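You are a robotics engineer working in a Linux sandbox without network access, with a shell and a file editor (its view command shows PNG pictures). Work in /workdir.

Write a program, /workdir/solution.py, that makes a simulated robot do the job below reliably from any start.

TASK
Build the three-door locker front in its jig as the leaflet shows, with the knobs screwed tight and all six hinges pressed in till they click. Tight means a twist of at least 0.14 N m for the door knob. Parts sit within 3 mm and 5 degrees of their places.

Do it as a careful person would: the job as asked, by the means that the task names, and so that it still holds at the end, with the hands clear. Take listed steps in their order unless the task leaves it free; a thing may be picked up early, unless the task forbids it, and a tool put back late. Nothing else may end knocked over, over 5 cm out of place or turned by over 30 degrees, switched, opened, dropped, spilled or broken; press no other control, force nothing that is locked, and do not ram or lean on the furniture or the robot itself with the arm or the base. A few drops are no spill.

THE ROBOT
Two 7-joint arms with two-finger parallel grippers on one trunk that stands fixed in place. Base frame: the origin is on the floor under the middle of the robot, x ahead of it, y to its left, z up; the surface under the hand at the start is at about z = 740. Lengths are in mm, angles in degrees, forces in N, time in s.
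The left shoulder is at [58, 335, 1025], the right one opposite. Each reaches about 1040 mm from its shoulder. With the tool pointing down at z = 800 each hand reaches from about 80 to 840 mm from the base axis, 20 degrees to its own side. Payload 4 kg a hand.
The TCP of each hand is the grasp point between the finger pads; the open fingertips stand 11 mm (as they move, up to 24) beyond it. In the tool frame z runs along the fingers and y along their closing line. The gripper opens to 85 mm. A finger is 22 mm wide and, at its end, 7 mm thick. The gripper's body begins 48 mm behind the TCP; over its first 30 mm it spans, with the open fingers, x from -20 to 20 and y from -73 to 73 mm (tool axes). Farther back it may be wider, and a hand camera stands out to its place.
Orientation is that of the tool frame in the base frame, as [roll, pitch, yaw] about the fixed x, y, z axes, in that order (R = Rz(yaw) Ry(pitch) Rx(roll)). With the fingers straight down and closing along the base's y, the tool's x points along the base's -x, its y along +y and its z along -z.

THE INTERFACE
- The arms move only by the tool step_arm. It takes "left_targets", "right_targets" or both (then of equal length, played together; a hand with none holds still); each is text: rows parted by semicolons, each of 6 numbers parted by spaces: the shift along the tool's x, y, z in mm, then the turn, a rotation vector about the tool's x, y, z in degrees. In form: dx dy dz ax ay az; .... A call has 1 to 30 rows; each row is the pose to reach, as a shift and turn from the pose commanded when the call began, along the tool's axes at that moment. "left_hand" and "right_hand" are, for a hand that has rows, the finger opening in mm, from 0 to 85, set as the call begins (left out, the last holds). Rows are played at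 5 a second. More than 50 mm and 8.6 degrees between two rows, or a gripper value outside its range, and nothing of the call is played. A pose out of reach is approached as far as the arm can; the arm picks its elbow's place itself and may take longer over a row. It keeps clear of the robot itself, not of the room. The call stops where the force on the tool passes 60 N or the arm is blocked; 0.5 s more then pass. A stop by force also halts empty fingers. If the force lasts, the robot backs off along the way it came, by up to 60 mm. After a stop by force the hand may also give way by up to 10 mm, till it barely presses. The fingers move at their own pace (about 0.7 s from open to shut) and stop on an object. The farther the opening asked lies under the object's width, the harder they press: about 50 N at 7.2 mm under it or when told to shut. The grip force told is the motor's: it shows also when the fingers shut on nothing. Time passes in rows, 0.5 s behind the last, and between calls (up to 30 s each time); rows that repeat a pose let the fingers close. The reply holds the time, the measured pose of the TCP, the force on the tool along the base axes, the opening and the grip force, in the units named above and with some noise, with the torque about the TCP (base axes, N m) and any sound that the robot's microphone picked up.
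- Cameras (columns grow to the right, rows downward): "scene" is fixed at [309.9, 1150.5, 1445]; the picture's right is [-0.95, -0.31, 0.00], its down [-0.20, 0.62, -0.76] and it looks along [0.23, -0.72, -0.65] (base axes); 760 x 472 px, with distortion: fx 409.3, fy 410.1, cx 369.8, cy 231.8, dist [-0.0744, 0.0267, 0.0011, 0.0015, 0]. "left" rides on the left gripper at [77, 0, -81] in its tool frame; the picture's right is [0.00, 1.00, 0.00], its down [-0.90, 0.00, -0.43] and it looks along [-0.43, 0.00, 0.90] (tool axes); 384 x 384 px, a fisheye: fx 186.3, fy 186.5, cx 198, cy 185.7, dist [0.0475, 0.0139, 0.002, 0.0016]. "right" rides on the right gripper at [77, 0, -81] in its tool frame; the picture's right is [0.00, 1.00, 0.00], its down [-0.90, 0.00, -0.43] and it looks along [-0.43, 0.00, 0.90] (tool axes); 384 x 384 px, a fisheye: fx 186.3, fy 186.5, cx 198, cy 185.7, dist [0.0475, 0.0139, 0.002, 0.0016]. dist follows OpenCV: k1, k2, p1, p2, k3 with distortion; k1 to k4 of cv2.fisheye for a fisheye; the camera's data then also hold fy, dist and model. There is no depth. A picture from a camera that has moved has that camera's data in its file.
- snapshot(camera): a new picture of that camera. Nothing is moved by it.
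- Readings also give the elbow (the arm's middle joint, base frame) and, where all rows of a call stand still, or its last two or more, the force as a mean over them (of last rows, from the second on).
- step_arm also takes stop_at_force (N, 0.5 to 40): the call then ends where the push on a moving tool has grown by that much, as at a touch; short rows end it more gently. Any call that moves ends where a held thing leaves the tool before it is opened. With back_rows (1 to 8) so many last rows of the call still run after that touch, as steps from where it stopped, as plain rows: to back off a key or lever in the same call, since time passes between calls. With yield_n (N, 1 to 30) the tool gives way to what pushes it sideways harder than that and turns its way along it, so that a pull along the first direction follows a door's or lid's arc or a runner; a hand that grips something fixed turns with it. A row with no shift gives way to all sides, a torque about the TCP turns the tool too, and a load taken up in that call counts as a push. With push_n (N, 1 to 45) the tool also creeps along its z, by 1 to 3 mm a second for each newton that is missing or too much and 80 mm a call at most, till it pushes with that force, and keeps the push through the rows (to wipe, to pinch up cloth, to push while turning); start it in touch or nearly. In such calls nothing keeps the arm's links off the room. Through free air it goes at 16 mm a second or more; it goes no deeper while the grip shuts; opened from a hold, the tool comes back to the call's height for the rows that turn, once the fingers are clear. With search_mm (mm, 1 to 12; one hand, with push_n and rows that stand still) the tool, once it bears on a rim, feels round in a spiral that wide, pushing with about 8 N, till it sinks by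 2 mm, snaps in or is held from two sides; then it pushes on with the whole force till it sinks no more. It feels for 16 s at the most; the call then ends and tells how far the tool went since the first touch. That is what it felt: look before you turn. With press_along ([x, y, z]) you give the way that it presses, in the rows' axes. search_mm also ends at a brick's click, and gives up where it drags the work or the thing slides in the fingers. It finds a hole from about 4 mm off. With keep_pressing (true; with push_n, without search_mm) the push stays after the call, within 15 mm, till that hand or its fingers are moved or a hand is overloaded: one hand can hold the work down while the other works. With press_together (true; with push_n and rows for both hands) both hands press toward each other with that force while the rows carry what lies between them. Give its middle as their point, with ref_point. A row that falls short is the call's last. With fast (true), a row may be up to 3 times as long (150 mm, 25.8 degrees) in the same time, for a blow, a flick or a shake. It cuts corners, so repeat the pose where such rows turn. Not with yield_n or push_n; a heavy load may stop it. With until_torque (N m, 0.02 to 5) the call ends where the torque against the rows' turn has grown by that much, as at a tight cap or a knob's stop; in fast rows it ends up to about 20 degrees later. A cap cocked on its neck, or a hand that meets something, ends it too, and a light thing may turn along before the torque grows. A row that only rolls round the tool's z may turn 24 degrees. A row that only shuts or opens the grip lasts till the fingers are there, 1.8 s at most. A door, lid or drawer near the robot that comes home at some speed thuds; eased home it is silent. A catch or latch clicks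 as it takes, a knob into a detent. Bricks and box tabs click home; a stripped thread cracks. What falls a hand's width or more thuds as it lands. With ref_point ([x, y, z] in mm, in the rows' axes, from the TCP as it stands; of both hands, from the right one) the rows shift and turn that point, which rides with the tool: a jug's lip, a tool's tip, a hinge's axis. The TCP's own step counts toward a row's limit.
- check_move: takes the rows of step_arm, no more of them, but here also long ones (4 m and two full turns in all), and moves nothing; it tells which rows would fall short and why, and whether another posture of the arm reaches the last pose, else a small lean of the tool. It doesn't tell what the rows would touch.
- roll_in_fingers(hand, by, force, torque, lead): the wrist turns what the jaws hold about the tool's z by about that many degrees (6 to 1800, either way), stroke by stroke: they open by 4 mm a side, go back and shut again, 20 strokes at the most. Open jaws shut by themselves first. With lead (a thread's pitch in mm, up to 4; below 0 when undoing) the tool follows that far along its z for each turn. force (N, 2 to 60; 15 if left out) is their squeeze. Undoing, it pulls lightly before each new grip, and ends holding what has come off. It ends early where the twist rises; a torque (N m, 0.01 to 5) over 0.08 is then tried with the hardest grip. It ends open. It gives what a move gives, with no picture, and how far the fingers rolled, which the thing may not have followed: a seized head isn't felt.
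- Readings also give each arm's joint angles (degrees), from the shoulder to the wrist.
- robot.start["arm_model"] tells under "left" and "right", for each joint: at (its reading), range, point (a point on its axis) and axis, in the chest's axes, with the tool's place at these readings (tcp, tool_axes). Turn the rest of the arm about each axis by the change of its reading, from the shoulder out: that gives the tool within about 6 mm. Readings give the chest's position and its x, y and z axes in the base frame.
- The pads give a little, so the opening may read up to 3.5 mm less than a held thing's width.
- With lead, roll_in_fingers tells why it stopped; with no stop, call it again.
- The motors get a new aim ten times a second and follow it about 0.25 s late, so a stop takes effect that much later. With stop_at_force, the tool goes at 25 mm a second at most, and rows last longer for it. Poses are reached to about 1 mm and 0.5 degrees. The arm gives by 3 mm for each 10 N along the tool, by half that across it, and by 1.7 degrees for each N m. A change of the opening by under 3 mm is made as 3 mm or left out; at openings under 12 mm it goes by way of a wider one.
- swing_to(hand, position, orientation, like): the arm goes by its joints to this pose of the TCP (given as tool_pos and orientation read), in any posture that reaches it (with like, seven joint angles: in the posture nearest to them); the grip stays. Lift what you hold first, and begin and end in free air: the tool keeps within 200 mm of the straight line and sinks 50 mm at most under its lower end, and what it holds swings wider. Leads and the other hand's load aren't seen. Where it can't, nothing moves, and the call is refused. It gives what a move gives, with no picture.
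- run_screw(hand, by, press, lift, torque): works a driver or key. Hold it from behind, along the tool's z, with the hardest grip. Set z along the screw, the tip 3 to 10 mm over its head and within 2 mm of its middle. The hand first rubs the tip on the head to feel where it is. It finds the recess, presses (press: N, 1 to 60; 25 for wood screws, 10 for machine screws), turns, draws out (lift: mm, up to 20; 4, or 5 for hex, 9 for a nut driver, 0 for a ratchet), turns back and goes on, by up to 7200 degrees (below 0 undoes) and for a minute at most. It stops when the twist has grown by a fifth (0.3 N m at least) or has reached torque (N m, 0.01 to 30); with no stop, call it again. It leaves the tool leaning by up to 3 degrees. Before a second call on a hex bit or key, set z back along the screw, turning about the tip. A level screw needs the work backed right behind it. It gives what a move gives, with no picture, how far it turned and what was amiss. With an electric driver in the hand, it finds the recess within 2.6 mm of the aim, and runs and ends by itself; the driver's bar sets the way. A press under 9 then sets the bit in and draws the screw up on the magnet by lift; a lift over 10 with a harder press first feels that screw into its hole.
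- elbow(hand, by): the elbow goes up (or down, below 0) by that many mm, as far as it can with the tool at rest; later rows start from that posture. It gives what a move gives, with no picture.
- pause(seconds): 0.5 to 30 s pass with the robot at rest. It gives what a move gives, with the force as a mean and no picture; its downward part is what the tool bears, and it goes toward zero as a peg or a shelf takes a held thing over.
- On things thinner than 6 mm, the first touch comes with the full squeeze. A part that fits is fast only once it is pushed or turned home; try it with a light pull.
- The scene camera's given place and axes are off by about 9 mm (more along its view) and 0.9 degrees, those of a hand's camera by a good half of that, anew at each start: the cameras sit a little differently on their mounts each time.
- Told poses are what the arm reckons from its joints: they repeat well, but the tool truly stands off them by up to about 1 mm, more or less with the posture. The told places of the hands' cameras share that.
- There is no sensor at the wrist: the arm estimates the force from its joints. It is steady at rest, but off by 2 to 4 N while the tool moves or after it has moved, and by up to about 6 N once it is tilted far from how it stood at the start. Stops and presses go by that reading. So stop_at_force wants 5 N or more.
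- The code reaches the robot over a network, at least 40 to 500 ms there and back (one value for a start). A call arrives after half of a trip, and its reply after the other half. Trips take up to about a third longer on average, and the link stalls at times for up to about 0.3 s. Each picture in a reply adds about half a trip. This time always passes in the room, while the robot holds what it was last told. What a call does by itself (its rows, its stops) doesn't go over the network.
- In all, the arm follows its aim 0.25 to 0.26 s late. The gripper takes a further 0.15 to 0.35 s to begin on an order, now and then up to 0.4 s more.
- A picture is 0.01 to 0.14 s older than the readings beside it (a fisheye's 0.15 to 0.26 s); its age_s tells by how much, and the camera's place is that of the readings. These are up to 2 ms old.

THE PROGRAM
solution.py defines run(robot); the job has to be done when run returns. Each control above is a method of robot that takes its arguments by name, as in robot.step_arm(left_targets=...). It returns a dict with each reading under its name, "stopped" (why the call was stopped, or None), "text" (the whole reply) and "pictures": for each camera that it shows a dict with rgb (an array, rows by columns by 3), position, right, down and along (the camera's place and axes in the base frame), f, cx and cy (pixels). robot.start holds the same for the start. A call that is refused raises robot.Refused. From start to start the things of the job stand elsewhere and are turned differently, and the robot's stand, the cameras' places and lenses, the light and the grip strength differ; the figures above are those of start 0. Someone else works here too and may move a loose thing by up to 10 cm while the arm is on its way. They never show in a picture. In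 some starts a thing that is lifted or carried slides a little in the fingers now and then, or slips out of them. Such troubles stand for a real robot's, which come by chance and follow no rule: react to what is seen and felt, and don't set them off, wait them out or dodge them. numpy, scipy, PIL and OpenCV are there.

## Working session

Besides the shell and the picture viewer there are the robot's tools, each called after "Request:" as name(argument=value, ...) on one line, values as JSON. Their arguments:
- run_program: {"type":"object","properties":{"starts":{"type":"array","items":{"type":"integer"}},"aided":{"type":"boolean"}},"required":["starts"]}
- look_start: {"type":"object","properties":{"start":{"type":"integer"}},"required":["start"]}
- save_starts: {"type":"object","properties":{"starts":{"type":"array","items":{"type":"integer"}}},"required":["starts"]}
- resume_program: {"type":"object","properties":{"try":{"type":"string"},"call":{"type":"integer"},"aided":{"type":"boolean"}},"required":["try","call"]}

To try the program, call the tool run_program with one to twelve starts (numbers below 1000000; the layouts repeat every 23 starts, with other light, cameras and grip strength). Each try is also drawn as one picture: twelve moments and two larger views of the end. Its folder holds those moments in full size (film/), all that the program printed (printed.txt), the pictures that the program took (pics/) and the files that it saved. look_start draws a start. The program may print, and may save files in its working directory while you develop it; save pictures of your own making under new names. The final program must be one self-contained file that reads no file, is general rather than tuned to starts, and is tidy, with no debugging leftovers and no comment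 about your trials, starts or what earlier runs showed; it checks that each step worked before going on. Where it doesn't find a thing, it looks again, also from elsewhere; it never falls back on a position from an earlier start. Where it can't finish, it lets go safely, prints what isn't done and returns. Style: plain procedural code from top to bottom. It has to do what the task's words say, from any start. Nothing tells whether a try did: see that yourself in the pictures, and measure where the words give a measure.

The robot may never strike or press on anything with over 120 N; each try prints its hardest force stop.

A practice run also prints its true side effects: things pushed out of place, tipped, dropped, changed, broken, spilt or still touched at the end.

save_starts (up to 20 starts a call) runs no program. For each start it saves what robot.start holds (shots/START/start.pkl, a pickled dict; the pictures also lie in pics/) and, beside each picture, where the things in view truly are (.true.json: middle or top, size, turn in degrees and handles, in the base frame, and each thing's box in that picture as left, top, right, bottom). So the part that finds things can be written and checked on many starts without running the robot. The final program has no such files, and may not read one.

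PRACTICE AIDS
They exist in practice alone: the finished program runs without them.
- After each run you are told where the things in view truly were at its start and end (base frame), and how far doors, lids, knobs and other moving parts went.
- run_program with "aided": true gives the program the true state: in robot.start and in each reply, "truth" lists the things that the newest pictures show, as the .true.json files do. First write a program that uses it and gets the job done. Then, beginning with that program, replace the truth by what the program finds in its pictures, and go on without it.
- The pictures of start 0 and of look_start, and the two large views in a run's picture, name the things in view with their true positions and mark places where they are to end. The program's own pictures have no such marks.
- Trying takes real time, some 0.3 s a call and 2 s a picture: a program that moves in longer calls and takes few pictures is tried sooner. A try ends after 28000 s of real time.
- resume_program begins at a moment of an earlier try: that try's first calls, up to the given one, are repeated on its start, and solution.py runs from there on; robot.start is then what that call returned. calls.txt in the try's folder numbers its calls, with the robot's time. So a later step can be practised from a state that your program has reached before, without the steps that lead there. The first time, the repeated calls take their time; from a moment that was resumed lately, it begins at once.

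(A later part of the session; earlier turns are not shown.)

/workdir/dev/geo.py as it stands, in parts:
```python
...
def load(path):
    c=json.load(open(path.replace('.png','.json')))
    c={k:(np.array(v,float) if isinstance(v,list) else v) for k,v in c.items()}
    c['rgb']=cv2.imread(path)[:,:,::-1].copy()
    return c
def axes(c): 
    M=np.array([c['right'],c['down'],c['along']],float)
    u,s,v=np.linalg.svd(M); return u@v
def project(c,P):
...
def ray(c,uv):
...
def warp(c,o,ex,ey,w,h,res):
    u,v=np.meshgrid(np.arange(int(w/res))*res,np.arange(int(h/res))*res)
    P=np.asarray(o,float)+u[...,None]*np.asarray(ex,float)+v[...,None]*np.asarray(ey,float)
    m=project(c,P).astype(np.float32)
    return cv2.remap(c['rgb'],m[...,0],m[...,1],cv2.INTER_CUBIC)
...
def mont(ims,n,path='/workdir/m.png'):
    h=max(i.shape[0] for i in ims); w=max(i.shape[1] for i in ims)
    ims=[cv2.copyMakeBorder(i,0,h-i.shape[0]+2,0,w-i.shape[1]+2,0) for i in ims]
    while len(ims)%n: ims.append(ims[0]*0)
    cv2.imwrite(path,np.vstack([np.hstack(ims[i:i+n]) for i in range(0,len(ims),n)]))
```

```bash
cd /workdir; ls runs/007*; cut -c1-260 runs/007*/printed.txt
```

```text
calls.txt
film
film.png
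pics
pics.pkl
printed.txt
solution.py
door t 4.5 [593.4, -263.0, 849.2] [179.8, -0.2, 140.1] F [-0.1, 1.5, 0.3] M [-0.31, 0.02, 0.02] w 85.1 0.1 J [-14.2, 48.2, -39.0, 82.3, 32.2, 60.9, 109.0] None []
door t 7.8 [539.8, -286.9, 849.1] [179.9, 0.2, 90.0] F [1.6, 0.8, -0.1] M [0.01, 0.25, -0.07] w 85.1 0.1 J [-11.7, 39.0, -26.7, 95.0, 21.6, 51.2, 66.4] None []
door t 10.9 [492.5, -264.7, 898.6] [-179.9, -0.1, 44.9] F [1.3, 0.1, 0.4] M [-0.01, 0.13, -0.03] w 85.1 0.0 J [-3.7, 28.0, -17.2, 100.6, 9.8, 52.8, 27.3] None []
door t 14.0 [471.0, -217.7, 849.7] [-179.9, 0.2, 0.0] F [0.7, 0.7, -0.1] M [-0.04, 0.17, 0.0] w 85.1 0.1 J [11.8, 30.4, -4.6, 106.5, 3.2, 43.3, -18.1] None []
door t 17.8 [523.2, -201.0, 888.9] [-179.8, 24.6, -44.9] F [-0.6, 1.1, -0.1] M [0.03, -0.14, 0.09] w 85.1 0.0 J [3.3, 42.9, -0.7, 78.3, -18.5, 76.2, -41.6] None []
door t 21.6 [539.6, -148.9, 849.5] [179.6, 0.1, -90.0] F [0.5, 0.7, 0.3] M [-0.09, -0.01, 0.06] w 85.1 0.0 J [31.8, 39.8, 18.8, 89.0, -15.1, 54.1, -98.1] None []
door t 24.0 [539.5, -117.5, 901.7] [-179.7, -14.8, -90.2] F [-0.1, 0.8, -0.2] M [-0.02, -0.2, 0.08] w 85.1 0.0 J [45.5, 42.9, 26.6, 75.7, -4.4, 70.7, -112.9] None []
tray t 27.2 [362.5, -148.4, 789.7] [179.9, -0.3, -89.9] F [0.9, 1.1, 0.6] M [-0.1, 0.26, 0.14] w 85.1 0.1 J [42.2, 31.8, 15.2, 123.7, -17.5, 26.7, -103.3] None []
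tray t 31.4 [290.5, -217.5, 788.4] [179.9, -0.1, -0.2] F [0.0, 0.0, 0.3] M [0.01, -0.02, 0.04] w 85.1 0.0 J [19.5, 26.2, -8.2, 140.5, 15.8, 13.9, -42.5] None []
tray t 36.0 [362.3, -288.9, 788.9] [-180.0, 0.0, 89.9] F [-0.2, 1.4, 0.6] M [-0.15, 0.18, -0.09] w 85.1 0.1 J [-20.3, 34.7, -37.7, 131.1, 47.1, 28.4, 34.4] None []
tray t 38.6 [362.0, -266.6, 819.1] [-179.9, 24.6, 90.2] F [-0.4, -0.4, 0.5] M [0.24, -0.06, 0.3] w 85.1 0.0 J [10.3, 36.0, -30.5, 121.5, 46.6, 54.7, 14.7] None []
tray t 42.3 [396.1, -251.5, 818.9] [-179.9, 25.0, 135.0] F [0.0, 1.2, 1.2] M [0.07, 0.07, 0.07] w 85.1 0.1 J [9.5, 32.9, -34.0, 132.3, 73.1, 45.0, 30.9] None []
pocket t 47.8 [457.5, -150.9, 799.4] [180.0, -0.2, 90.1] F [1.4, -0.5, 0.6] M [0.12, 0.3, 0.09] w 85.1 0.0 J [-0.8, 43.2, -37.8, 106.4, 37.4, 43.4, 32.4] None []
pocket t 50.5 [457.4, -124.9, 828.4] [-179.8, 25.0, 90.0] F [-0.3, 1.0, 0.9] M [-0.06, -0.07, 0.3] w 85.1 0.1 J [23.4, 48.2, -28.5, 88.6, 39.5, 73.0, 22.4] None []
pocket t 55.5 [385.9, -80.9, 799.4] [179.9, -0.3, 0.3] F [0.5, 0.6, -0.1] M [-0.06, 0.03, 0.07] w 85.1 0.1 J [26.7, 35.6, -15.1, 112.1, 16.1, 34.1, -52.2] None []
pocket t 59.8 [457.4, -8.8, 799.0] [179.8, -0.1, -90.1] F [0.4, 0.1, -0.2] M [0.09, 0.03, 0.12] w 85.1 0.0 J [44.6, 43.5, 9.5, 91.7, -9.2, 45.8, -121.3] None []
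pocket t 62.5 [457.0, -34.8, 828.8] [-179.9, 25.0, -89.9] F [1.9, 0.8, -1.2] M [0.09, 0.13, -0.02] w 85.1 0.1 J [11.3, 37.4, -16.0, 108.1, -28.8, 28.3, -88.6] None []
pocket t 70.6 [642.1, -150.6, 799.3] [179.8, -0.3, 90.2] F [0.5, 1.2, 0.7] M [-0.04, 0.02, 0.03] w 85.1 0.0 J [-0.6, 60.5, -40.0, 66.6, 37.8, 65.1, 50.4] None []
pocket t 73.2 [643.3, -125.4, 829.1] [-179.8, 25.2, 90.0] F [-0.3, 1.1, 1.3] M [-0.02, -0.01, 0.22] w 85.1 0.0 J [21.2, 66.4, -27.8, 44.5, 45.0, 90.8, 46.3] None []
pocket t 78.3 [572.6, -80.1, 798.6] [-179.9, -0.2, 0.2] F [0.2, 1.1, -0.6] M [-0.09, 0.05, 0.03] w 85.1 0.0 J [14.8, 51.6, -21.1, 77.4, 20.3, 54.5, -40.1] None []
pocket t 82.5 [642.5, -9.0, 798.6] [179.8, -0.1, -90.0] F [1.3, 0.6, 0.5] M [-0.1, 0.35, 0.06] w 85.1 0.0 J [29.0, 62.3, 0.6, 48.5, -0.6, 69.4, -118.5] None []
pocket t 85.3 [643.1, -34.8, 829.3] [-179.9, 24.8, -90.0] F [2.1, 0.6, 0.6] M [-0.03, 0.22, 0.08] w 85.1 0.1 J [8.0, 54.8, -16.4, 67.8, -13.1, 51.7, -99.3] None []
knob t 94.7 [660.9, -393.7, 778.8] [-180.0, 0.2, 89.5] F [0.9, 0.5, 0.6] M [-0.01, 0.12, 0.12] w 85.1 0.0 J [-25.3, 63.2, -44.1, 68.2, 43.5, 64.8, 69.2] None []
knob t 104.0 [661.8, -277.8, 807.3] [179.6, 50.1, -90.0] F [2.4, 1.6, -0.4] M [-0.05, 0.01, 0.25] w 85.1 0.1 J [-29.7, 69.6, -30.1, 61.4, -21.4, 68.5, -64.5] None []
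doorside t 106.7 [539.5, -207.4, 855.2] [-179.5, 59.7, -89.8] F [1.2, 0.8, -0.1] M [-0.01, -0.08, 0.15] w 85.1 0.1 J [-40.5, 61.4, -40.2, 94.8, -29.9, 51.8, -53.9] None []
free t 114.5 [400.2, -399.8, 775.1] [-179.8, 0.0, 0.1] F [0.4, 1.2, 0.8] M [-0.07, 0.0, 0.02] w 85.1 0.1 J [-31.8, 37.0, -27.4, 124.2, 37.2, 27.0, -24.6] None []
touch85 t 121.0 [400.1, -399.0, 750.8] [-179.8, 0.0, 0.1] F [0.4, 0.7, 2.3] M [-0.06, 0.13, 0.07] w 85.1 0.1 J [-28.5, 40.0, -22.9, 124.9, 40.2, 22.4, -27.3] None []
free t 123.9 [399.8, -400.0, 774.6] [179.9, -0.1, 0.2] F [0.4, 0.7, 0.6] M [0.07, -0.01, 0.04] w 60.5 0.0 J [-31.1, 36.8, -26.6, 124.4, 37.2, 26.5, -24.6] None []
touch60 t 129.0 [400.3, -400.5, 758.9] [179.9, -0.1, 0.2] F [1.0, 1.7, 1.1] M [-0.19, 0.28, 0.11] w 60.5 0.1 J [-29.0, 38.7, -23.7, 124.8, 39.1, 23.7, -26.3] None []
free t 131.9 [399.4, -399.8, 775.2] [-179.8, -0.2, -0.2] F [-0.1, 1.7, 0.7] M [-0.3, -0.02, 0.0] w 45.1 0.0 J [-31.5, 36.7, -26.7, 124.5, 36.5, 26.4, -24.1] None []
touch45 t 136.5 [399.6, -400.4, 761.9] [-179.8, -0.1, -0.2] F [0.4, 0.1, 1.5] M [0.04, 0.08, 0.1] w 45.1 0.2 J [-29.7, 38.3, -24.2, 124.8, 38.1, 24.0, -25.5] None []
free t 139.4 [400.2, -399.3, 774.2] [180.0, 0.2, -0.1] F [-0.6, -0.2, 1.2] M [0.05, -0.1, 0.03] w 30.4 0.0 J [-30.8, 36.9, -26.3, 124.1, 36.2, 26.8, -24.1] None []
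touch30 t 143.7 [400.8, -399.3, 763.5] [180.0, 0.2, -0.1] F [0.1, 0.8, 0.6] M [0.01, -0.01, -0.04] w 30.4 0.1 J [-29.4, 38.2, -24.4, 124.3, 37.5, 24.9, -25.2] None []
free t 146.6 [399.5, -399.9, 775.0] [-180.0, -0.1, 0.2] F [-0.2, 2.0, -0.6] M [-0.18, 0.1, -0.02] w 15.4 0.1 J [-30.9, 36.5, -26.1, 124.6, 36.3, 26.3, -23.7] None []
touch15 t 150.8 [399.4, -400.0, 764.3] [-180.0, -0.1, 0.2] F [0.8, 1.1, -0.2] M [-0.11, 0.3, 0.0] w 15.4 0.2 J [-29.5, 37.9, -24.1, 124.9, 37.6, 24.3, -24.8] None []
free t 153.7 [399.9, -400.1, 775.0] [-180.0, -0.1, 0.2] F [-0.1, 0.8, -0.3] M [0.03, 0.12, 0.04] w 4.8 0.0 J [-30.8, 36.6, -25.9, 124.4, 36.0, 26.2, -23.4] None []
touch5 t 157.9 [400.1, -400.7, 764.4] [-180.0, -0.1, 0.2] F [-0.6, 1.8, 1.0] M [-0.23, 0.02, 0.12] w 4.8 0.1 J [-29.4, 37.9, -24.0, 124.7, 37.3, 24.3, -24.5] None []
free t 160.8 [399.9, -399.2, 775.1] [-180.0, -0.1, -0.3] F [-0.3, 0.5, 0.4] M [-0.02, 0.13, 0.01] w 0.0 39.8 J [-30.4, 36.5, -25.6, 124.5, 35.7, 26.1, -23.7] None []
touch0 t 165.0 [399.7, -399.9, 763.9] [-180.0, -0.1, -0.3] F [-0.3, 1.0, 0.6] M [-0.05, 0.05, 0.07] w 0.0 39.8 J [-29.0, 37.8, -23.6, 124.8, 37.0, 24.0, -24.8] None []
(0.3, 0, 0) t 166.6 [400.2, -399.1, 799.9] [179.8, 0.3, 0.1] F [0.3, 0.8, 0.1] M [-0.2, 0.16, 0.15] w 0.0 40.5 J [-33.1, 33.5, -29.4, 123.0, 31.9, 31.3, -20.1] None []
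(0.3, 0, 0) t 167.4 [400.1, -399.0, 799.9] [179.8, 0.3, 0.1] F [0.3, 0.8, 0.1] M [-0.19, 0.16, 0.14] w 0.0 40.3 J [-33.1, 33.5, -29.4, 123.0, 31.9, 31.3, -20.1] None []
(0.3, 0, 0) t 168.2 [401.1, -399.2, 800.2] [179.8, 0.3, 0.1] F [0.3, 1.3, 0.2] M [-0.23, 0.13, 0.15] w 0.0 40.4 J [-33.0, 33.6, -29.4, 122.8, 31.9, 31.4, -20.1] None []
(0.3, 0, 0) t 169.0 [401.7, -400.0, 799.9] [179.8, 0.3, 0.1] F [0.3, 1.5, 0.1] M [-0.27, 0.12, 0.17] w 0.0 39.9 J [-33.1, 33.7, -29.4, 122.7, 31.9, 31.5, -19.9] None []
(0.3, 0, 0) t 169.8 [401.7, -399.8, 799.8] [179.8, 0.3, 0.1] F [0.3, 1.5, 0.1] M [-0.27, 0.12, 0.17] w 0.0 39.9 J [-33.1, 33.7, -29.4, 122.7, 31.9, 31.5, -20.0] None []
(-0.3, 0, 0) t 170.6 [401.7, -399.9, 799.9] [179.8, 0.3, 0.1] F [0.3, 1.6, 0.1] M [-0.28, 0.12, 0.17] w 0.0 40.1 J [-33.1, 33.7, -29.4, 122.7, 31.9, 31.5, -20.0] None []
(-0.3, 0, 0) t 171.4 [401.7, -399.9, 799.8] [179.8, 0.3, 0.1] F [0.3, 1.5, 0.1] M [-0.27, 0.12, 0.17] w 0.0 40.1 J [-33.1, 33.7, -29.4, 122.7, 31.9, 31.5, -20.0] None []
(-0.3, 0, 0) t 172.2 [401.7, -399.9, 799.8] [179.8, 0.3, 0.1] F [0.3, 1.5, 0.0] M [-0.28, 0.12, 0.17] w 0.0 40.3 J [-33.1, 33.7, -29.4, 122.7, 31.9, 31.5, -20.0] None []
(-0.3, 0, 0) t 173.0 [401.0, -399.5, 800.2] [179.8, 0.2, 0.1] F [0.6, 1.6, 0.4] M [-0.22, 0.17, 0.16] w 0.0 40.3 J [-33.0, 33.5, -29.4, 122.9, 31.9, 31.3, -20.1] None []
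(-0.3, 0, 0) t 173.8 [400.9, -399.5, 799.9] [179.8, 0.3, 0.1] F [0.2, 1.9, 0.3] M [-0.25, 0.1, 0.16] w 0.0 40.3 J [-33.0, 33.6, -29.4, 122.9, 31.9, 31.4, -20.0] None []
(0, 0.3, 0) t 174.6 [400.9, -399.5, 799.9] [179.8, 0.3, 0.1] F [0.2, 1.9, 0.3] M [-0.26, 0.1, 0.16] w 0.0 39.9 J [-33.0, 33.6, -29.4, 122.9, 31.9, 31.4, -20.0] None []
(0, 0.3, 0) t 175.4 [400.6, -398.5, 800.0] [179.8, 0.3, 0.1] F [1.0, 1.9, 0.5] M [-0.24, 0.19, 0.16] w 0.0 40.1 J [-32.9, 33.6, -29.4, 123.0, 31.9, 31.3, -20.2] None []
(0, 0.3, 0) t 176.2 [400.7, -398.6, 800.1] [179.8, 0.3, 0.1] F [1.0, 1.8, 0.4] M [-0.24, 0.18, 0.16] w 0.0 40.0 J [-32.9, 33.5, -29.4, 123.0, 31.9, 31.3, -20.2] None []
(0, 0.3, 0) t 176.9 [400.6, -398.6, 800.0] [179.8, 0.3, 0.1] F [1.0, 1.8, 0.4] M [-0.23, 0.18, 0.15] w 0.0 40.7 J [-32.9, 33.6, -29.4, 123.0, 31.9, 31.3, -20.2] None []
(0, -0.3, 0) t 177.8 [400.6, -398.6, 800.0] [179.8, 0.3, 0.1] F [1.0, 1.8, 0.5] M [-0.22, 0.18, 0.15] w 0.0 39.8 J [-32.9, 33.6, -29.4, 123.0, 31.9, 31.3, -20.2] None []
(0, -0.3, 0) t 178.6 [400.6, -398.6, 800.0] [179.8, 0.3, 0.1] F [1.0, 1.8, 0.4] M [-0.22, 0.18, 0.16] w 0.0 40.5 J [-32.9, 33.6, -29.4, 123.0, 31.9, 31.3, -20.2] None []
(0, -0.3, 0) t 179.3 [400.6, -398.6, 800.0] [179.8, 0.3, 0.1] F [1.0, 1.8, 0.5] M [-0.22, 0.19, 0.15] w 0.0 40.3 J [-32.9, 33.6, -29.4, 123.0, 31.9, 31.3, -20.2] None []
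(0, -0.3, 0) t 180.1 [400.9, -399.7, 799.8] [179.8, 0.3, 0.1] F [1.0, 1.8, 0.2] M [-0.21, 0.2, 0.16] w 0.0 40.1 J [-33.1, 33.6, -29.4, 122.9, 31.9, 31.4, -20.0] None []
door t 187.4 [383.1, 806.4, 849.8] [180.0, -0.2, -90.2] F [0.2, 0.6, 0.4] M [-0.03, 0.1, 0.08] w 85.1 0.0 J [-68.5, 49.0, -24.7, 73.0, 20.8, 62.5, 131.9] None []
door t 191.2 [332.0, 786.1, 897.4] [-179.6, 0.2, -45.3] F [-0.2, 0.2, -0.5] M [0.12, -0.02, 0.17] w 85.1 0.0 J [-67.9, 38.3, -14.8, 81.6, 10.6, 61.0, 96.3] None []
door t 194.2 [311.0, 737.7, 849.1] [179.6, -0.1, 0.0] F [-0.6, -0.5, -2.0] M [0.08, -0.09, 0.06] w 85.1 0.1 J [-60.7, 35.7, -2.9, 95.8, 1.9, 48.8, 57.0] None []
door t 198.0 [362.5, 720.7, 888.3] [-179.9, 25.0, 44.9] F [-0.3, -0.2, -2.3] M [0.01, 0.01, -0.09] w 85.1 0.0 J [-46.0, 52.0, 11.0, 59.9, -4.4, 93.4, 10.5] None []
door t 201.9 [380.3, 668.9, 849.5] [-179.9, -0.2, 90.2] F [-0.7, -0.3, 0.5] M [0.13, 0.09, 0.18] w 85.1 0.1 J [-33.5, 34.8, 19.9, 99.4, -14.8, 48.3, -30.3] None []
door t 205.3 [450.7, 667.9, 902.0] [-180.0, -14.7, 135.0] F [0.6, -0.2, 0.2] M [0.15, 0.09, 0.08] w 85.1 0.1 J [-9.2, 41.9, 41.1, 83.6, -12.6, 63.6, -86.9] None []
pocket t 208.8 [456.9, 524.4, 798.7] [-179.7, 0.0, 90.1] F [1.1, -1.4, -0.4] M [0.29, 0.28, 0.1] w 85.1 0.2 J [-14.4, 37.9, 17.4, 106.3, -17.0, 38.6, -48.3] None []
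pocket t 211.4 [456.9, 549.4, 828.8] [179.9, 24.7, 89.9] F [-0.8, 0.5, 0.7] M [-0.1, -0.16, -0.01] w 85.1 0.0 J [-36.6, 44.8, 8.1, 88.1, -25.6, 67.3, -32.6] None []
pocket t 216.4 [386.7, 594.6, 799.2] [179.9, 0.0, 0.3] F [-0.6, -0.7, 0.1] M [0.24, 0.05, -0.01] w 85.1 0.1 J [-43.0, 35.5, -5.3, 110.1, 5.2, 34.6, 34.1] None []
pocket t 220.7 [457.4, 666.1, 798.5] [180.0, -0.1, -90.4] F [-0.3, -1.0, -0.1] M [0.13, -0.06, 0.11] w 85.1 0.1 J [-57.6, 48.6, -29.7, 88.7, 28.6, 50.5, 108.2] None []
pocket t 223.4 [457.0, 640.0, 829.9] [180.0, 25.1, -89.7] F [-0.4, 0.8, -0.4] M [0.06, 0.05, 0.19] w 85.1 0.2 J [-31.2, 37.0, -9.8, 107.0, 51.9, 37.7, 71.1] None []
pocket t 231.5 [642.7, 524.3, 799.3] [-180.0, 0.3, 89.9] F [1.0, 0.5, -1.2] M [-0.1, 0.17, 0.05] w 85.1 0.0 J [-11.5, 55.0, 15.5, 66.2, -14.9, 60.7, -62.0] None []
pocket t 234.1 [642.5, 549.4, 828.9] [179.8, 24.7, 89.9] F [0.9, -0.7, -0.5] M [0.08, 0.05, -0.07] w 85.1 0.1 J [-29.4, 64.2, 5.3, 43.8, -25.6, 86.3, -52.8] None []
pocket t 239.3 [572.7, 595.0, 798.8] [180.0, -0.1, 0.0] F [0.5, 0.9, -0.5] M [0.07, -0.03, 0.05] w 85.1 0.1 J [-30.5, 50.4, -5.7, 76.0, 5.4, 53.7, 23.7] None []
pocket t 243.6 [642.8, 666.0, 798.8] [179.8, -0.1, -89.9] F [1.5, 0.3, -0.9] M [0.08, 0.37, 0.1] w 85.1 0.0 J [-38.0, 66.0, -25.1, 44.8, 23.8, 73.1, 109.7] None []
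pocket t 246.3 [643.2, 640.5, 829.6] [-179.7, 25.0, -90.0] F [-0.3, -0.5, -0.3] M [0.1, 0.03, 0.2] w 85.1 0.1 J [-22.3, 54.6, -10.6, 67.0, 39.4, 57.6, 85.4] None []
stile t 249.8 [711.0, 537.7, 818.8] [179.8, 0.0, -90.0] F [-1.8, -1.3, 0.1] M [0.36, -0.21, 0.06] w 85.1 0.1 J [-24.4, 66.5, -23.8, 39.2, 22.3, 77.4, 99.2] None []
stile t 254.8 [641.9, 467.8, 818.5] [-179.9, 0.0, -0.1] F [1.0, 0.1, 1.4] M [-0.04, 0.23, 0.15] w 85.1 0.0 J [-16.6, 51.5, -6.5, 69.3, 6.1, 59.5, 9.6] None []
rail t 258.4 [309.9, 528.6, 819.0] [-180.0, 0.0, -0.1] F [0.5, -0.4, -0.6] M [0.1, 0.1, 0.1] w 85.1 0.1 J [-45.0, 25.0, -8.1, 127.8, 7.4, 27.6, 31.2] None []
rail t 261.1 [311.0, 380.3, 819.3] [180.0, 0.0, 0.4] F [0.6, 1.3, -0.8] M [-0.11, 0.06, 0.02] w 85.1 0.1 J [-16.6, 19.8, -6.3, 138.8, 5.9, 21.6, 4.8] None []
rail t 263.7 [309.7, 232.5, 819.7] [-179.9, 0.0, -0.1] F [1.4, -0.5, -0.1] M [0.22, 0.28, 0.19] w 85.1 0.1 J [17.7, 20.6, -4.3, 136.7, 4.2, 22.8, -25.5] None []
rail t 267.1 [310.9, 80.8, 819.5] [179.7, 0.2, 0.0] F [1.3, -0.4, -1.1] M [0.15, 0.22, 0.01] w 85.1 0.0 J [41.9, 27.3, -3.2, 121.9, 2.2, 30.7, -46.6] None []
rail t 269.7 [310.7, -59.8, 819.0] [-179.9, -0.3, 0.0] F [-1.0, -2.1, -0.4] M [0.45, -0.11, 0.16] w 85.1 0.1 J [55.4, 36.9, -2.8, 101.0, 3.0, 42.1, -59.9] None []
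```

```bash
cd /workdir; cat > dev/fit0.py <<'E'
import sys,pickle; sys.path.insert(0,'/workdir/dev')
from geo import *
from scipy.spatial.transform import Rotation as Rot
from scipy.optimize import least_squares
from scipy.ndimage import map_coordinates, gaussian_filter1d
def cal(c,m):
    A=axes(c); d=dict(c)
    d['position']=np.array(c['position'])+A.T@m[:3]
    d['right'],d['down'],d['along']=Rot.from_rotvec(m[3:6],degrees=True).as_matrix().T@A
    return d
def frame(p):
    return np.array(p[:3]),Rot.from_euler('ZYX',[p[3],p[4],p[5]],degrees=True).as_matrix()
def rect(w,h,z=0,step=3,trim=4):
    P=[];N=[]
    for n,a,b in (((1,0),w,h),((-1,0),w,h),((0,1),h,w),((0,-1),h,w)):
        n=np.array(n+(0,),float); t=np.array([-n[1],n[0],0])
        for s in np.arange(-b/2+trim,b/2-trim+.01,step): P.append(n*a/2+t*s+[0,0,z]); N.append(n)
    return np.array(P),np.array(N)
def measure(c,P,N,rng,col=(1,0,0),occl=True):
    "returns idx, uv"
    img=c['rgb'].astype(np.float32)@np.array(col,np.float32)
    s=np.arange(-rng-1.5,rng+1.51,0.2)
    uv=project(c,P[:,None]+N[:,None]*s[None,:,None])
    prof=map_coordinates(img,[uv[...,1],uv[...,0]],order=3,mode='nearest')
    g=-gaussian_filter1d(prof,2.0,order=1,axis=1)
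    k=np.argmax(g[:,7:-7],1)+7; i=np.arange(len(P))
    a,b,cc=g[i,k-1],g[i,k],g[i,k+1]; off=np.clip(0.5*(a-cc)/np.minimum(a-2*b+cc,-1e-6),-1,1)
    e=s[k]+off*0.2; u=project(c,P+N*e[:,None])
    ok=(b>2.0)&(u[:,1]>3)&(u[:,1]<205)&(np.hypot(u[:,0]-c['cx'],u[:,1]-c['cy'])<175)&(abs(e)<rng)
    if occl: ok&=((P-c['position'])*N).sum(1)>2
    return np.nonzero(ok)[0],u[ok]
E
cat > dev/c1.py <<'E'
from fit0 import *
pics=pickle.load(open('/workdir/runs/007_start0/pics.pkl','rb'))
M={}
for h,p0 in (('right',[540,-218,780,2,0,0]),('left',[380,738,780,2,0,0])):
    cs=[c for c in pics if c['hand']==h]
    print('told',np.mean([c['tool'][1].T@(c['position']-c['tool'][0]) for c in cs],0),np.std([c['tool'][1].T@(c['position']-c['tool'][0]) for c in cs],0), np.mean([axes(c)@c['tool'][1] for c in cs],0).round(4),cs[0]['f'],cs[0]['cx'],cs[0]['cy'])
    cs=[c for c in cs if c['tag']=='door']
    for free in ([0,1,2,3,4,5,6,7,9,12],[0,1,2,3,4,5,6,7,8,9,12,13],list(range(14))):
      x=np.r_[np.zeros(6),p0,0,0]
      P0,N0=rect(147,157)
      for rng in (10,5,2,1.5):
        o,R=frame(x[6:12]); obs=[]
        for c in cs:
            i,u=measure(cal(c,x),o+P0@R.T,N0@R.T,rng); obs.append((i,u))
        def res(v):
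            y=x.copy(); y[free]=v; o,R=frame(y[6:12]); out=[]
            for c,(i,u) in zip(cs,obs):
                d=cal(c,y); N=N0[i]; P=o+(P0[i]+N*(y[12]+y[13]*abs(N[:,:1])))@R.T; T=np.cross(N,[0,0,1])@R.T
                n=np.cross(P-d['position'],T); n/=np.linalg.norm(n,axis=1,keepdims=True)
                out.append((ray(d,u)*n).sum(1)*186)
            return np.concatenate(out)
        r=least_squares(res,x[free],loss='cauchy',f_scale=0.3); x[free]=r.x
      print(h,x.round(2),len(r.fun),np.median(abs(r.fun)).round(3),r.fun.std().round(3))
      if len(free)==10: M[h]=x[:6].copy()
pickle.dump(M,open('/workdir/dev/M7.pkl','wb'))
E
cd dev; python3 c1.py
```

```text
told [ 7.68889575e+01 -4.83673636e-02 -8.12156863e+01] [0.59852536 0.38437936 0.22582918] [[-5.000e-04  1.000e+00  4.000e-04]
 [-9.025e-01 -3.000e-04 -4.306e-01]
 [-4.306e-01 -6.000e-04  9.025e-01]] 186.3 198.0 185.7
right [ 6.4200e+00 -3.4900e+00  8.0000e+00  1.1000e-01  5.0000e-01 -2.9000e-01
  5.4053e+02 -2.1701e+02  7.8000e+02  2.0700e+00  0.0000e+00  0.0000e+00
  2.2000e-01  0.0000e+00] 1076 0.131 0.203
right [ 6.3000e+00 -4.2600e+00  8.6900e+00  0.0000e+00  5.4000e-01 -3.2000e-01
  5.4049e+02 -2.1699e+02  7.7912e+02  2.1200e+00  0.0000e+00  0.0000e+00
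  1.6000e-01  5.0000e-02] 1076 0.123 0.176
right [ 6.3300e+00 -4.2600e+00  8.6700e+00  0.0000e+00  5.8000e-01 -4.3000e-01
  5.4043e+02 -2.1705e+02  7.7912e+02  2.2300e+00 -1.0000e-01  9.0000e-02
  1.7000e-01  5.0000e-02] 1074 0.116 0.173
told [ 76.87491982   0.12952483 -82.65166081] [0.35998297 0.21445707 0.15991667] [[-4.000e-04  1.000e+00  2.000e-04]
 [-9.024e-01 -2.000e-04 -4.308e-01]
 [-4.308e-01 -4.000e-04  9.024e-01]] 186.3 198.0 185.7
left [-3.8100e+00  1.2700e+00 -7.4700e+00 -6.5000e-01  2.7000e-01 -1.7000e-01
  3.7881e+02  7.3819e+02  7.8000e+02  2.6100e+00  0.0000e+00  0.0000e+00
  1.0900e+00  0.0000e+00] 1007 0.14 0.196
left [-3.9100e+00  2.0800e+00 -8.1900e+00 -5.1000e-01 -0.0000e+00  5.6000e-01
  3.7886e+02  7.3820e+02  7.8099e+02  1.8300e+00  0.0000e+00  0.0000e+00
  1.0600e+00  1.2000e-01] 1073 0.127 0.19
left [-3.9000e+00  1.7900e+00 -8.1400e+00 -5.8000e-01  2.0000e-02  5.0000e-01
  3.7901e+02  7.3827e+02  7.8090e+02  1.9000e+00  2.9000e-01 -1.3000e-01
  1.0200e+00  1.0000e-01] 1088 0.125 0.184
```

```bash
cd /workdir/dev; python3 - <<'E'
from fit0 import *
np.set_printoptions(suppress=True,precision=2,linewidth=200)
pics=pickle.load(open('/workdir/runs/007_start0/pics.pkl','rb'))
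N=np.array([[0,1,0],[-0.9026,0,-0.4305],[-0.4305,0,0.9026]])
for c in pics:
    p,R=c['tool']; d=R.T@(c['position']-p)
    print(c['hand'],c['tag'],p,d,R@(d-[77,0,-81]),Rot.from_matrix(N.T@axes(c)@R).as_rotvec(degrees=True),c['age_s'])
E
sed -i 's/img=c\[.rgb.\].astype(np.float32)@/img=(255*(c["rgb"].astype(np.float32)\/255)**2.2)@/; s/b>2.0/b>0.7/' fit0.py; sed -i '1a np.set_printoptions(suppress=True,precision=2,linewidth=200)' c1.py; python3 c1.py
```

```text
right door [ 593.4 -263.   849.2] [ 77.66   0.37 -81.13] [-0.26  0.71  0.13] [-0.02 -0.1  -0.01] 0.218
right door [ 539.8 -286.9  849.1] [ 77.72  -0.26 -80.97] [-0.26  0.72 -0.03] [-0.14 -0.02 -0.06] 0.22
right door [ 492.5 -264.7  898.6] [ 77.07  -0.56 -81.26] [-0.34  0.45  0.27] [-0.15  0.01 -0.08] 0.196
right door [ 471.  -217.7  849.7] [ 76.72  -0.64 -81.27] [-0.28  0.64  0.27] [-0.01  0.04 -0.02] 0.222
right door [ 523.2 -201.   888.9] [ 76.57  -0.31 -80.92] [-0.08  0.52  0.11] [ 0.06  0.14 -0.02] 0.19
right door [ 539.6 -148.9  849.5] [ 75.86   0.07 -81.03] [-0.07  1.14  0.04] [0.13 0.06 0.02] 0.201
right door [ 539.5 -117.5  901.7] [ 76.11   0.29 -81.36] [-0.29  0.95  0.12] [ 0.04  0.01 -0.  ] 0.198
right tray [ 362.5 -148.4  789.7] [ 76.23   0.27 -81.2 ] [-0.28  0.77  0.2 ] [ 0.07  0.05 -0.05] 0.2
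right tray [ 290.5 -217.5  788.4] [ 76.54  -0.42 -81.27] [-0.46  0.43  0.27] [-0.05  0.06 -0.05] 0.215
right tray [ 362.3 -288.9  788.9] [ 77.5   -0.34 -81.4 ] [-0.33  0.5   0.4 ] [-0.12 -0.06  0.02] 0.198
right tray [ 362.  -266.6  819.1] [ 77.8    0.02 -81.59] [0.02 0.97 0.21] [-0.12 -0.05 -0.02] 0.191
right tray [ 396.1 -251.5  818.9] [ 77.18   0.42 -81.78] [-0.05  0.65  0.63] [-0.06 -0.08 -0.03] 0.196
right pocket [ 457.5 -150.9  799.4] [ 77.48  -0.17 -81.23] [-0.17  0.48  0.23] [-0.08 -0.03 -0.05] 0.202
right pocket [ 457.4 -124.9  828.4] [ 77.43  -0.18 -81.45] [-0.18  0.58  0.23] [-0.08 -0.06  0.01] 0.205
right pocket [385.9 -80.9 799.4] [ 76.73  -0.56 -81.1 ] [-0.27  0.56  0.1 ] [-0.08  0.14 -0.05] 0.215
right pocket [457.4  -8.8 799. ] [ 76.34   0.25 -81.37] [-0.25  0.66  0.37] [ 0.1   0.07 -0.03] 0.216
right pocket [457.  -34.8 828.8] [ 76.34   0.14 -80.95] [-0.14  0.62  0.23] [ 0.12  0.07 -0.07] 0.192
right pocket [ 642.1 -150.6  799.3] [ 77.43   0.05 -81.2 ] [0.05 0.43 0.2 ] [-0.13 -0.05 -0.02] 0.221
right pocket [ 643.3 -125.4  829.1] [ 77.5   -0.08 -81.45] [-0.08  0.64  0.19] [-0.12 -0.12  0.05] 0.191
right pocket [572.6 -80.1 798.6] [ 76.49  -0.98 -81.13] [-0.52  0.97  0.13] [-0.03  0.12  0.03] 0.201
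right pocket [642.5  -9.  798.6] [ 76.04   0.48 -81.37] [-0.48  0.96  0.37] [ 0.12  0.04 -0.05] 0.202
right pocket [643.1 -34.8 829.3] [ 76.23   0.36 -81.05] [-0.36  0.67  0.37] [ 0.06 -0.01 -0.08] 0.221
right knob [ 660.9 -393.7  778.8] [ 77.72  -0.18 -81.17] [-0.17  0.72  0.17] [-0.13 -0.1  -0.03] 0.205
right knob [ 661.8 -277.8  807.3] [ 76.61   0.37 -81.02] [-0.37  0.23  0.32] [ 0.05 -0.01 -0.1 ] 0.213
right doorside [ 539.5 -207.4  855.2] [ 76.93   0.37 -80.72] [-0.37  0.28 -0.08] [ 0.03  0.05 -0.08] 0.209
left door [383.1 806.4 849.8] [ 77.19  -0.27 -82.43] [ 0.27 -0.18  1.43] [ 0.15  0.09 -0.01] 0.199
left door [332.  786.1 897.4] [ 76.86   0.22 -82.77] [-0.26 -0.07  1.77] [ 0.03  0.11 -0.04] 0.184
left door [311.  737.7 849.1] [ 76.94   0.28 -82.87] [-0.06 -0.27  1.87] [-0.05  0.09 -0.02] 0.177
left door [362.5 720.7 888.3] [ 76.14   0.45 -82.84] [ 0.32 -0.32  2.03] [-0.09 -0.02  0.05] 0.178
left door [380.3 668.9 849.5] [ 76.79   0.22 -82.53] [ 0.23 -0.22  1.53] [-0.13 -0.07  0.  ] 0.19
left door [450.7 667.9 902. ] [ 76.97   0.07 -82.47] [ 0.33 -0.23  1.41] [-0.02 -0.11 -0.03] 0.192
left pocket [456.9 524.4 798.7] [ 76.9   0.2 -82.7] [ 0.21 -0.1   1.7 ] [-0.05 -0.02 -0.  ] 0.17
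left pocket [456.9 549.4 828.8] [ 76.11   0.16 -82.45] [ 0.16 -0.2   1.69] [-0.04 -0.1   0.06] 0.173
left pocket [386.7 594.6 799.2] [ 76.8    0.15 -82.8 ] [-0.2  -0.14  1.8 ] [-0.02  0.06 -0.07] 0.173
left pocket [457.4 666.1 798.5] [ 77.05  -0.14 -82.67] [ 0.14 -0.04  1.67] [ 0.09 -0.01  0.03] 0.187
left pocket [457.  640.  829.9] [ 76.47  -0.15 -82.64] [ 0.15 -0.21  1.71] [ 0.03  0.   -0.1 ] 0.2
left pocket [642.7 524.3 799.3] [ 76.57   0.17 -82.6 ] [ 0.16 -0.42  1.6 ] [-0.05 -0.09 -0.03] 0.173
left pocket [642.5 549.4 828.9] [ 76.2    0.31 -82.27] [ 0.3  -0.2   1.49] [-0.08 -0.04  0.04] 0.186
left pocket [572.7 595.  798.8] [ 77.24   0.3  -82.77] [ 0.24 -0.3   1.77] [-0.07  0.03 -0.02] 0.202
left pocket [642.8 666.  798.8] [ 77.05  -0.38 -82.67] [ 0.38 -0.04  1.67] [ 0.1  -0.01 -0.03] 0.193
left pocket [643.2 640.5 829.6] [ 76.7    0.17 -82.55] [-0.18 -0.38  1.53] [ 0.1   0.04 -0.06] 0.172
left stile [711.  537.7 818.8] [ 77.4   -0.21 -82.6 ] [ 0.22 -0.4   1.6 ] [ 0.08  0.07 -0.02] 0.191
left stile [641.9 467.8 818.5] [ 77.2    0.42 -82.7 ] [ 0.2  -0.42  1.7 ] [-0.05  0.12 -0.08] 0.198
left rail [309.9 528.6 819. ] [ 77.1    0.07 -82.5 ] [ 0.1  -0.07  1.5 ] [-0.04  0.11 -0.04] 0.176
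left rail [311.  380.3 819.3] [ 77.     0.34 -82.7 ] [ 0.   -0.34  1.7 ] [-0.09  0.09 -0.02] 0.179
left rail [309.7 232.5 819.7] [ 77.4    0.12 -82.9 ] [ 0.4  -0.12  1.9 ] [-0.04  0.03 -0.02] 0.172
left rail [310.9  80.8 819.5] [ 77.11   0.23 -82.67] [ 0.12 -0.22  1.67] [-0.03  0.05 -0.04] 0.181
left rail [310.7 -59.8 819. ] [ 76.94   0.26 -82.9 ] [-0.07 -0.26  1.9 ] [-0.03  0.04 -0.05] 0.194
told [ 76.89  -0.05 -81.22] [0.6  0.38 0.23] [[-0.    1.    0.  ]
 [-0.9  -0.   -0.43]
 [-0.43 -0.    0.9 ]] 186.3 198.0 185.7
right [   6.37   -3.75    8.55    0.07    0.5    -0.27  540.52 -217.02  780.      2.05    0.      0.     -0.28    0.  ] 1079 0.146 0.221
right [   6.2    -4.86    9.52   -0.09    0.54   -0.27  540.47 -217.    778.77    2.08    0.      0.     -0.37    0.06] 1078 0.118 0.173
right [   6.24   -4.82    9.5    -0.08    0.59   -0.4   540.39 -217.04  778.78    2.21   -0.13    0.08   -0.36    0.07] 1078 0.117 0.17
told [ 76.87   0.13 -82.65] [0.36 0.21 0.16] [[-0.    1.    0.  ]
 [-0.9  -0.   -0.43]
 [-0.43 -0.    0.9 ]] 186.3 198.0 185.7
left [ -3.89   0.82  -6.44  -0.65   0.08   0.35 378.78 738.21 780.     2.07   0.     0.     0.33   0.  ] 1106 0.158 0.225
left [ -3.94   1.51  -6.98  -0.55   0.     0.59 378.83 738.22 780.88   1.81   0.     0.     0.22   0.14] 1106 0.128 0.197
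left [ -3.92   1.29  -7.03  -0.61   0.02   0.54 378.97 738.29 780.82   1.86   0.26  -0.13   0.23   0.12] 1106 0.119 0.189
```

```bash
cd /workdir/dev; cat >> fit0.py <<'E'
NOM=np.array([[0,1,0],[-0.9026,0,-0.4305],[-0.4305,0,0.9026]])
def loadpics(f):
    pics=pickle.load(open(f,'rb'))
    for c in pics:
        p,R=c['tool']; c['position']=p+R@np.array([77,0,-81.]); c['right'],c['down'],c['along']=NOM@R.T
    return pics
np.set_printoptions(suppress=True,precision=2,linewidth=200)
E
sed -i "s/^pics=pickle.load(open('\(.*\)','rb'))/pics=loadpics('\1')/; s/if len(free)==10/if len(free)==12/; /print('told'/d" c1.py; python3 c1.py
python3 - <<'E'
from fit0 import *
pics=loadpics('/workdir/runs/007_start0/pics.pkl'); M=pickle.load(open('M7.pkl','rb'))
C=[cal(c,M[c['hand']]) for c in pics]
print([(i,c['tag']) for i,c in enumerate(C)])
mont([top(C[i],457,-80,762,80,90,0.2,10) for i in range(12,17)]+[top(C[17],643,-80,762,80,90,0.2,10)]+[top(C[i],457,595,762,80,90,0.2,10) for i in range(31,36)]+[top(C[36],643,595,762,80,90,0.2,10)],4)
E
```

```text
right [   6.53   -3.91    8.4    -0.02    0.35   -0.07  541.09 -217.86  780.      1.85    0.      0.     -0.32    0.  ] 1078 0.156 0.237
right [   6.34   -5.15    9.34   -0.22    0.34    0.06  541.05 -217.83  778.83    1.73    0.      0.     -0.51    0.16] 1079 0.121 0.192
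right [   6.3    -5.02    9.31   -0.19    0.38   -0.    540.93 -217.8   778.88    1.81   -0.22   -0.07   -0.5     0.17] 1079 0.11 0.188
left [ -3.88   1.78  -7.62  -0.59  -0.14   0.95 379.09 738.17 780.     1.43   0.     0.     0.23   0.  ] 1106 0.145 0.203
left [ -3.7    1.26  -7.    -0.64  -0.14   0.84 379.04 738.15 779.37   1.52   0.     0.     0.1    0.11] 1106 0.125 0.187
left [ -3.72   1.14  -7.05  -0.68  -0.17   0.94 379.09 738.26 779.35   1.44   0.11  -0.19   0.11   0.09] 1106 0.121 0.182
[(0, 'door'), (1, 'door'), (2, 'door'), (3, 'door'), (4, 'door'), (5, 'door'), (6, 'door'), (7, 'tray'), (8, 'tray'), (9, 'tray'), (10, 'tray'), (11, 'tray'), (12, 'pocket'), (13, 'pocket'), (14, 'pocket'), (15, 'pocket'), (16, 'pocket'), (17, 'pocket'), (18, 'pocket'), (19, 'pocket'), (20, 'pocket'), (21, 'pocket'), (22, 'knob'), (23, 'knob'), (24, 'doorside'), (25, 'door'), (26, 'door'), (27, 'door'), (28, 'door'), (29, 'door'), (30, 'door'), (31, 'pocket'), (32, 'pocket'), (33, 'pocket'), (34, 'pocket'), (35, 'pocket'), (36, 'pocket'), (37, 'pocket'), (38, 'pocket'), (39, 'pocket'), (40, 'pocket'), (41, 'stile'), (42, 'stile'), (43, 'rail'), (44, 'rail'), (45, 'rail'), (46, 'rail'), (47, 'rail')]
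```

View /workdir/m.png

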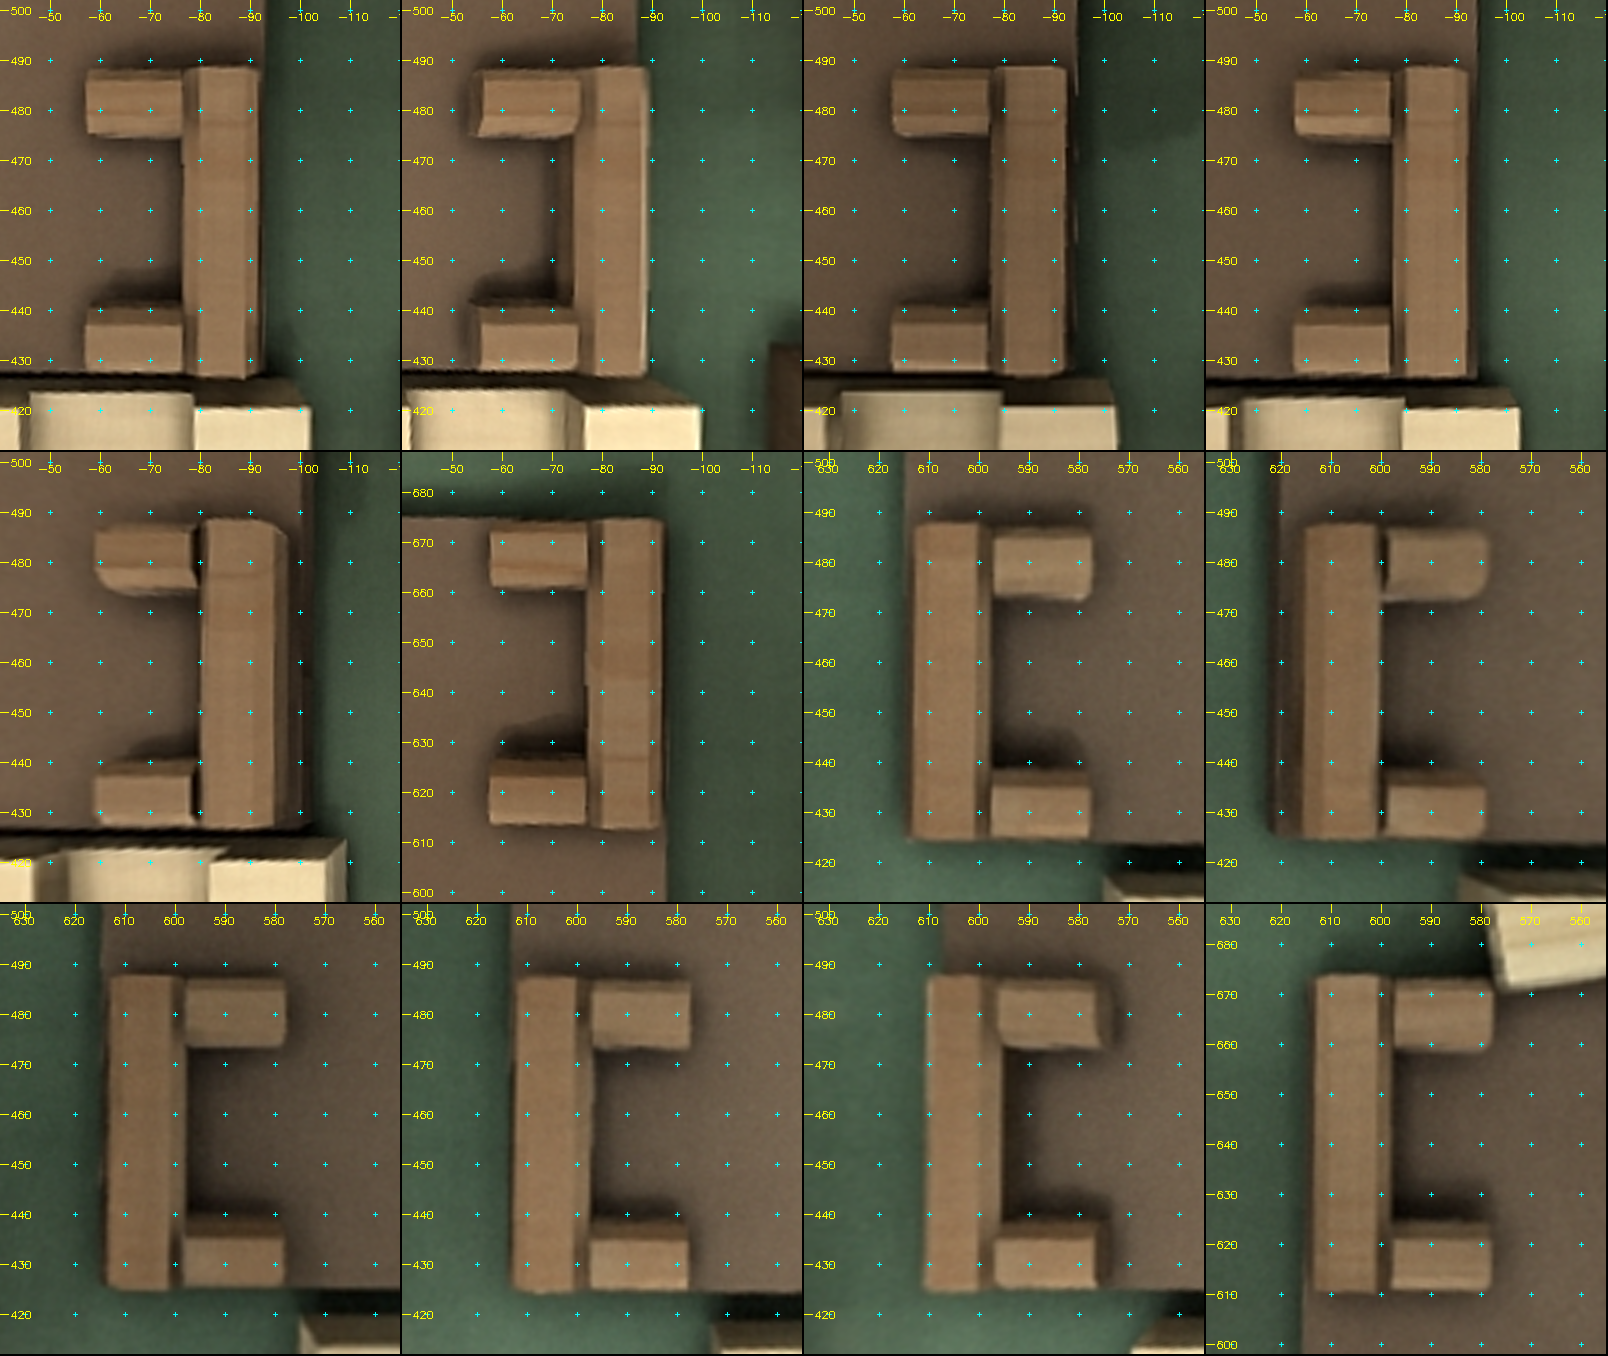

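```bash
cd /workdir/dev; cat > v7.py <<'E'
from fit0 import *
pics=loadpics('/workdir/runs/007_start0/pics.pkl'); M=pickle.load(open('M7.pkl','rb'))
C=[cal(c,M[c['hand']]) for c in pics]
def br(im,g=0.6): return (255*(im/255.)**g).astype(np.uint8)
E
python3 - <<'E'
from v7 import *
ims=[br(top(C[i],399,-218,756,60,60,0.15,10)) for i in (7,8,9,10,11)]+[br(top(C[i],325,-218,756,60,60,0.15,10)) for i in (7,8,9)]
# side views
c=C[23]; ims.append(br(warp(c,[662+30,-323,785],[-1,0,0],[0,0,-1],60,60,0.15)[:,:,::-1],0.45))
ims.append(br(top(C[22],662,-323,765,60,60,0.15,10),0.45))
c=C[24]; ims.append(br(warp(c,[496+30,-219,810],[-1,0,0],[0,0,-1],60,60,0.15)[:,:,::-1],1))
ims.append(cv2.resize(c['rgb'][:,:,::-1],(400,400)))
mont(ims,4)
ims=[top(C[3],540,-218,779,180,170,0.2,10),np.vstack([top(C[i],390,y,758,180,56,0.2,10) for i,y in ((43,500),(45,233),(47,-30))])]
mont(ims,2,'/workdir/m2.png')
E
```

```text
(no output)
```

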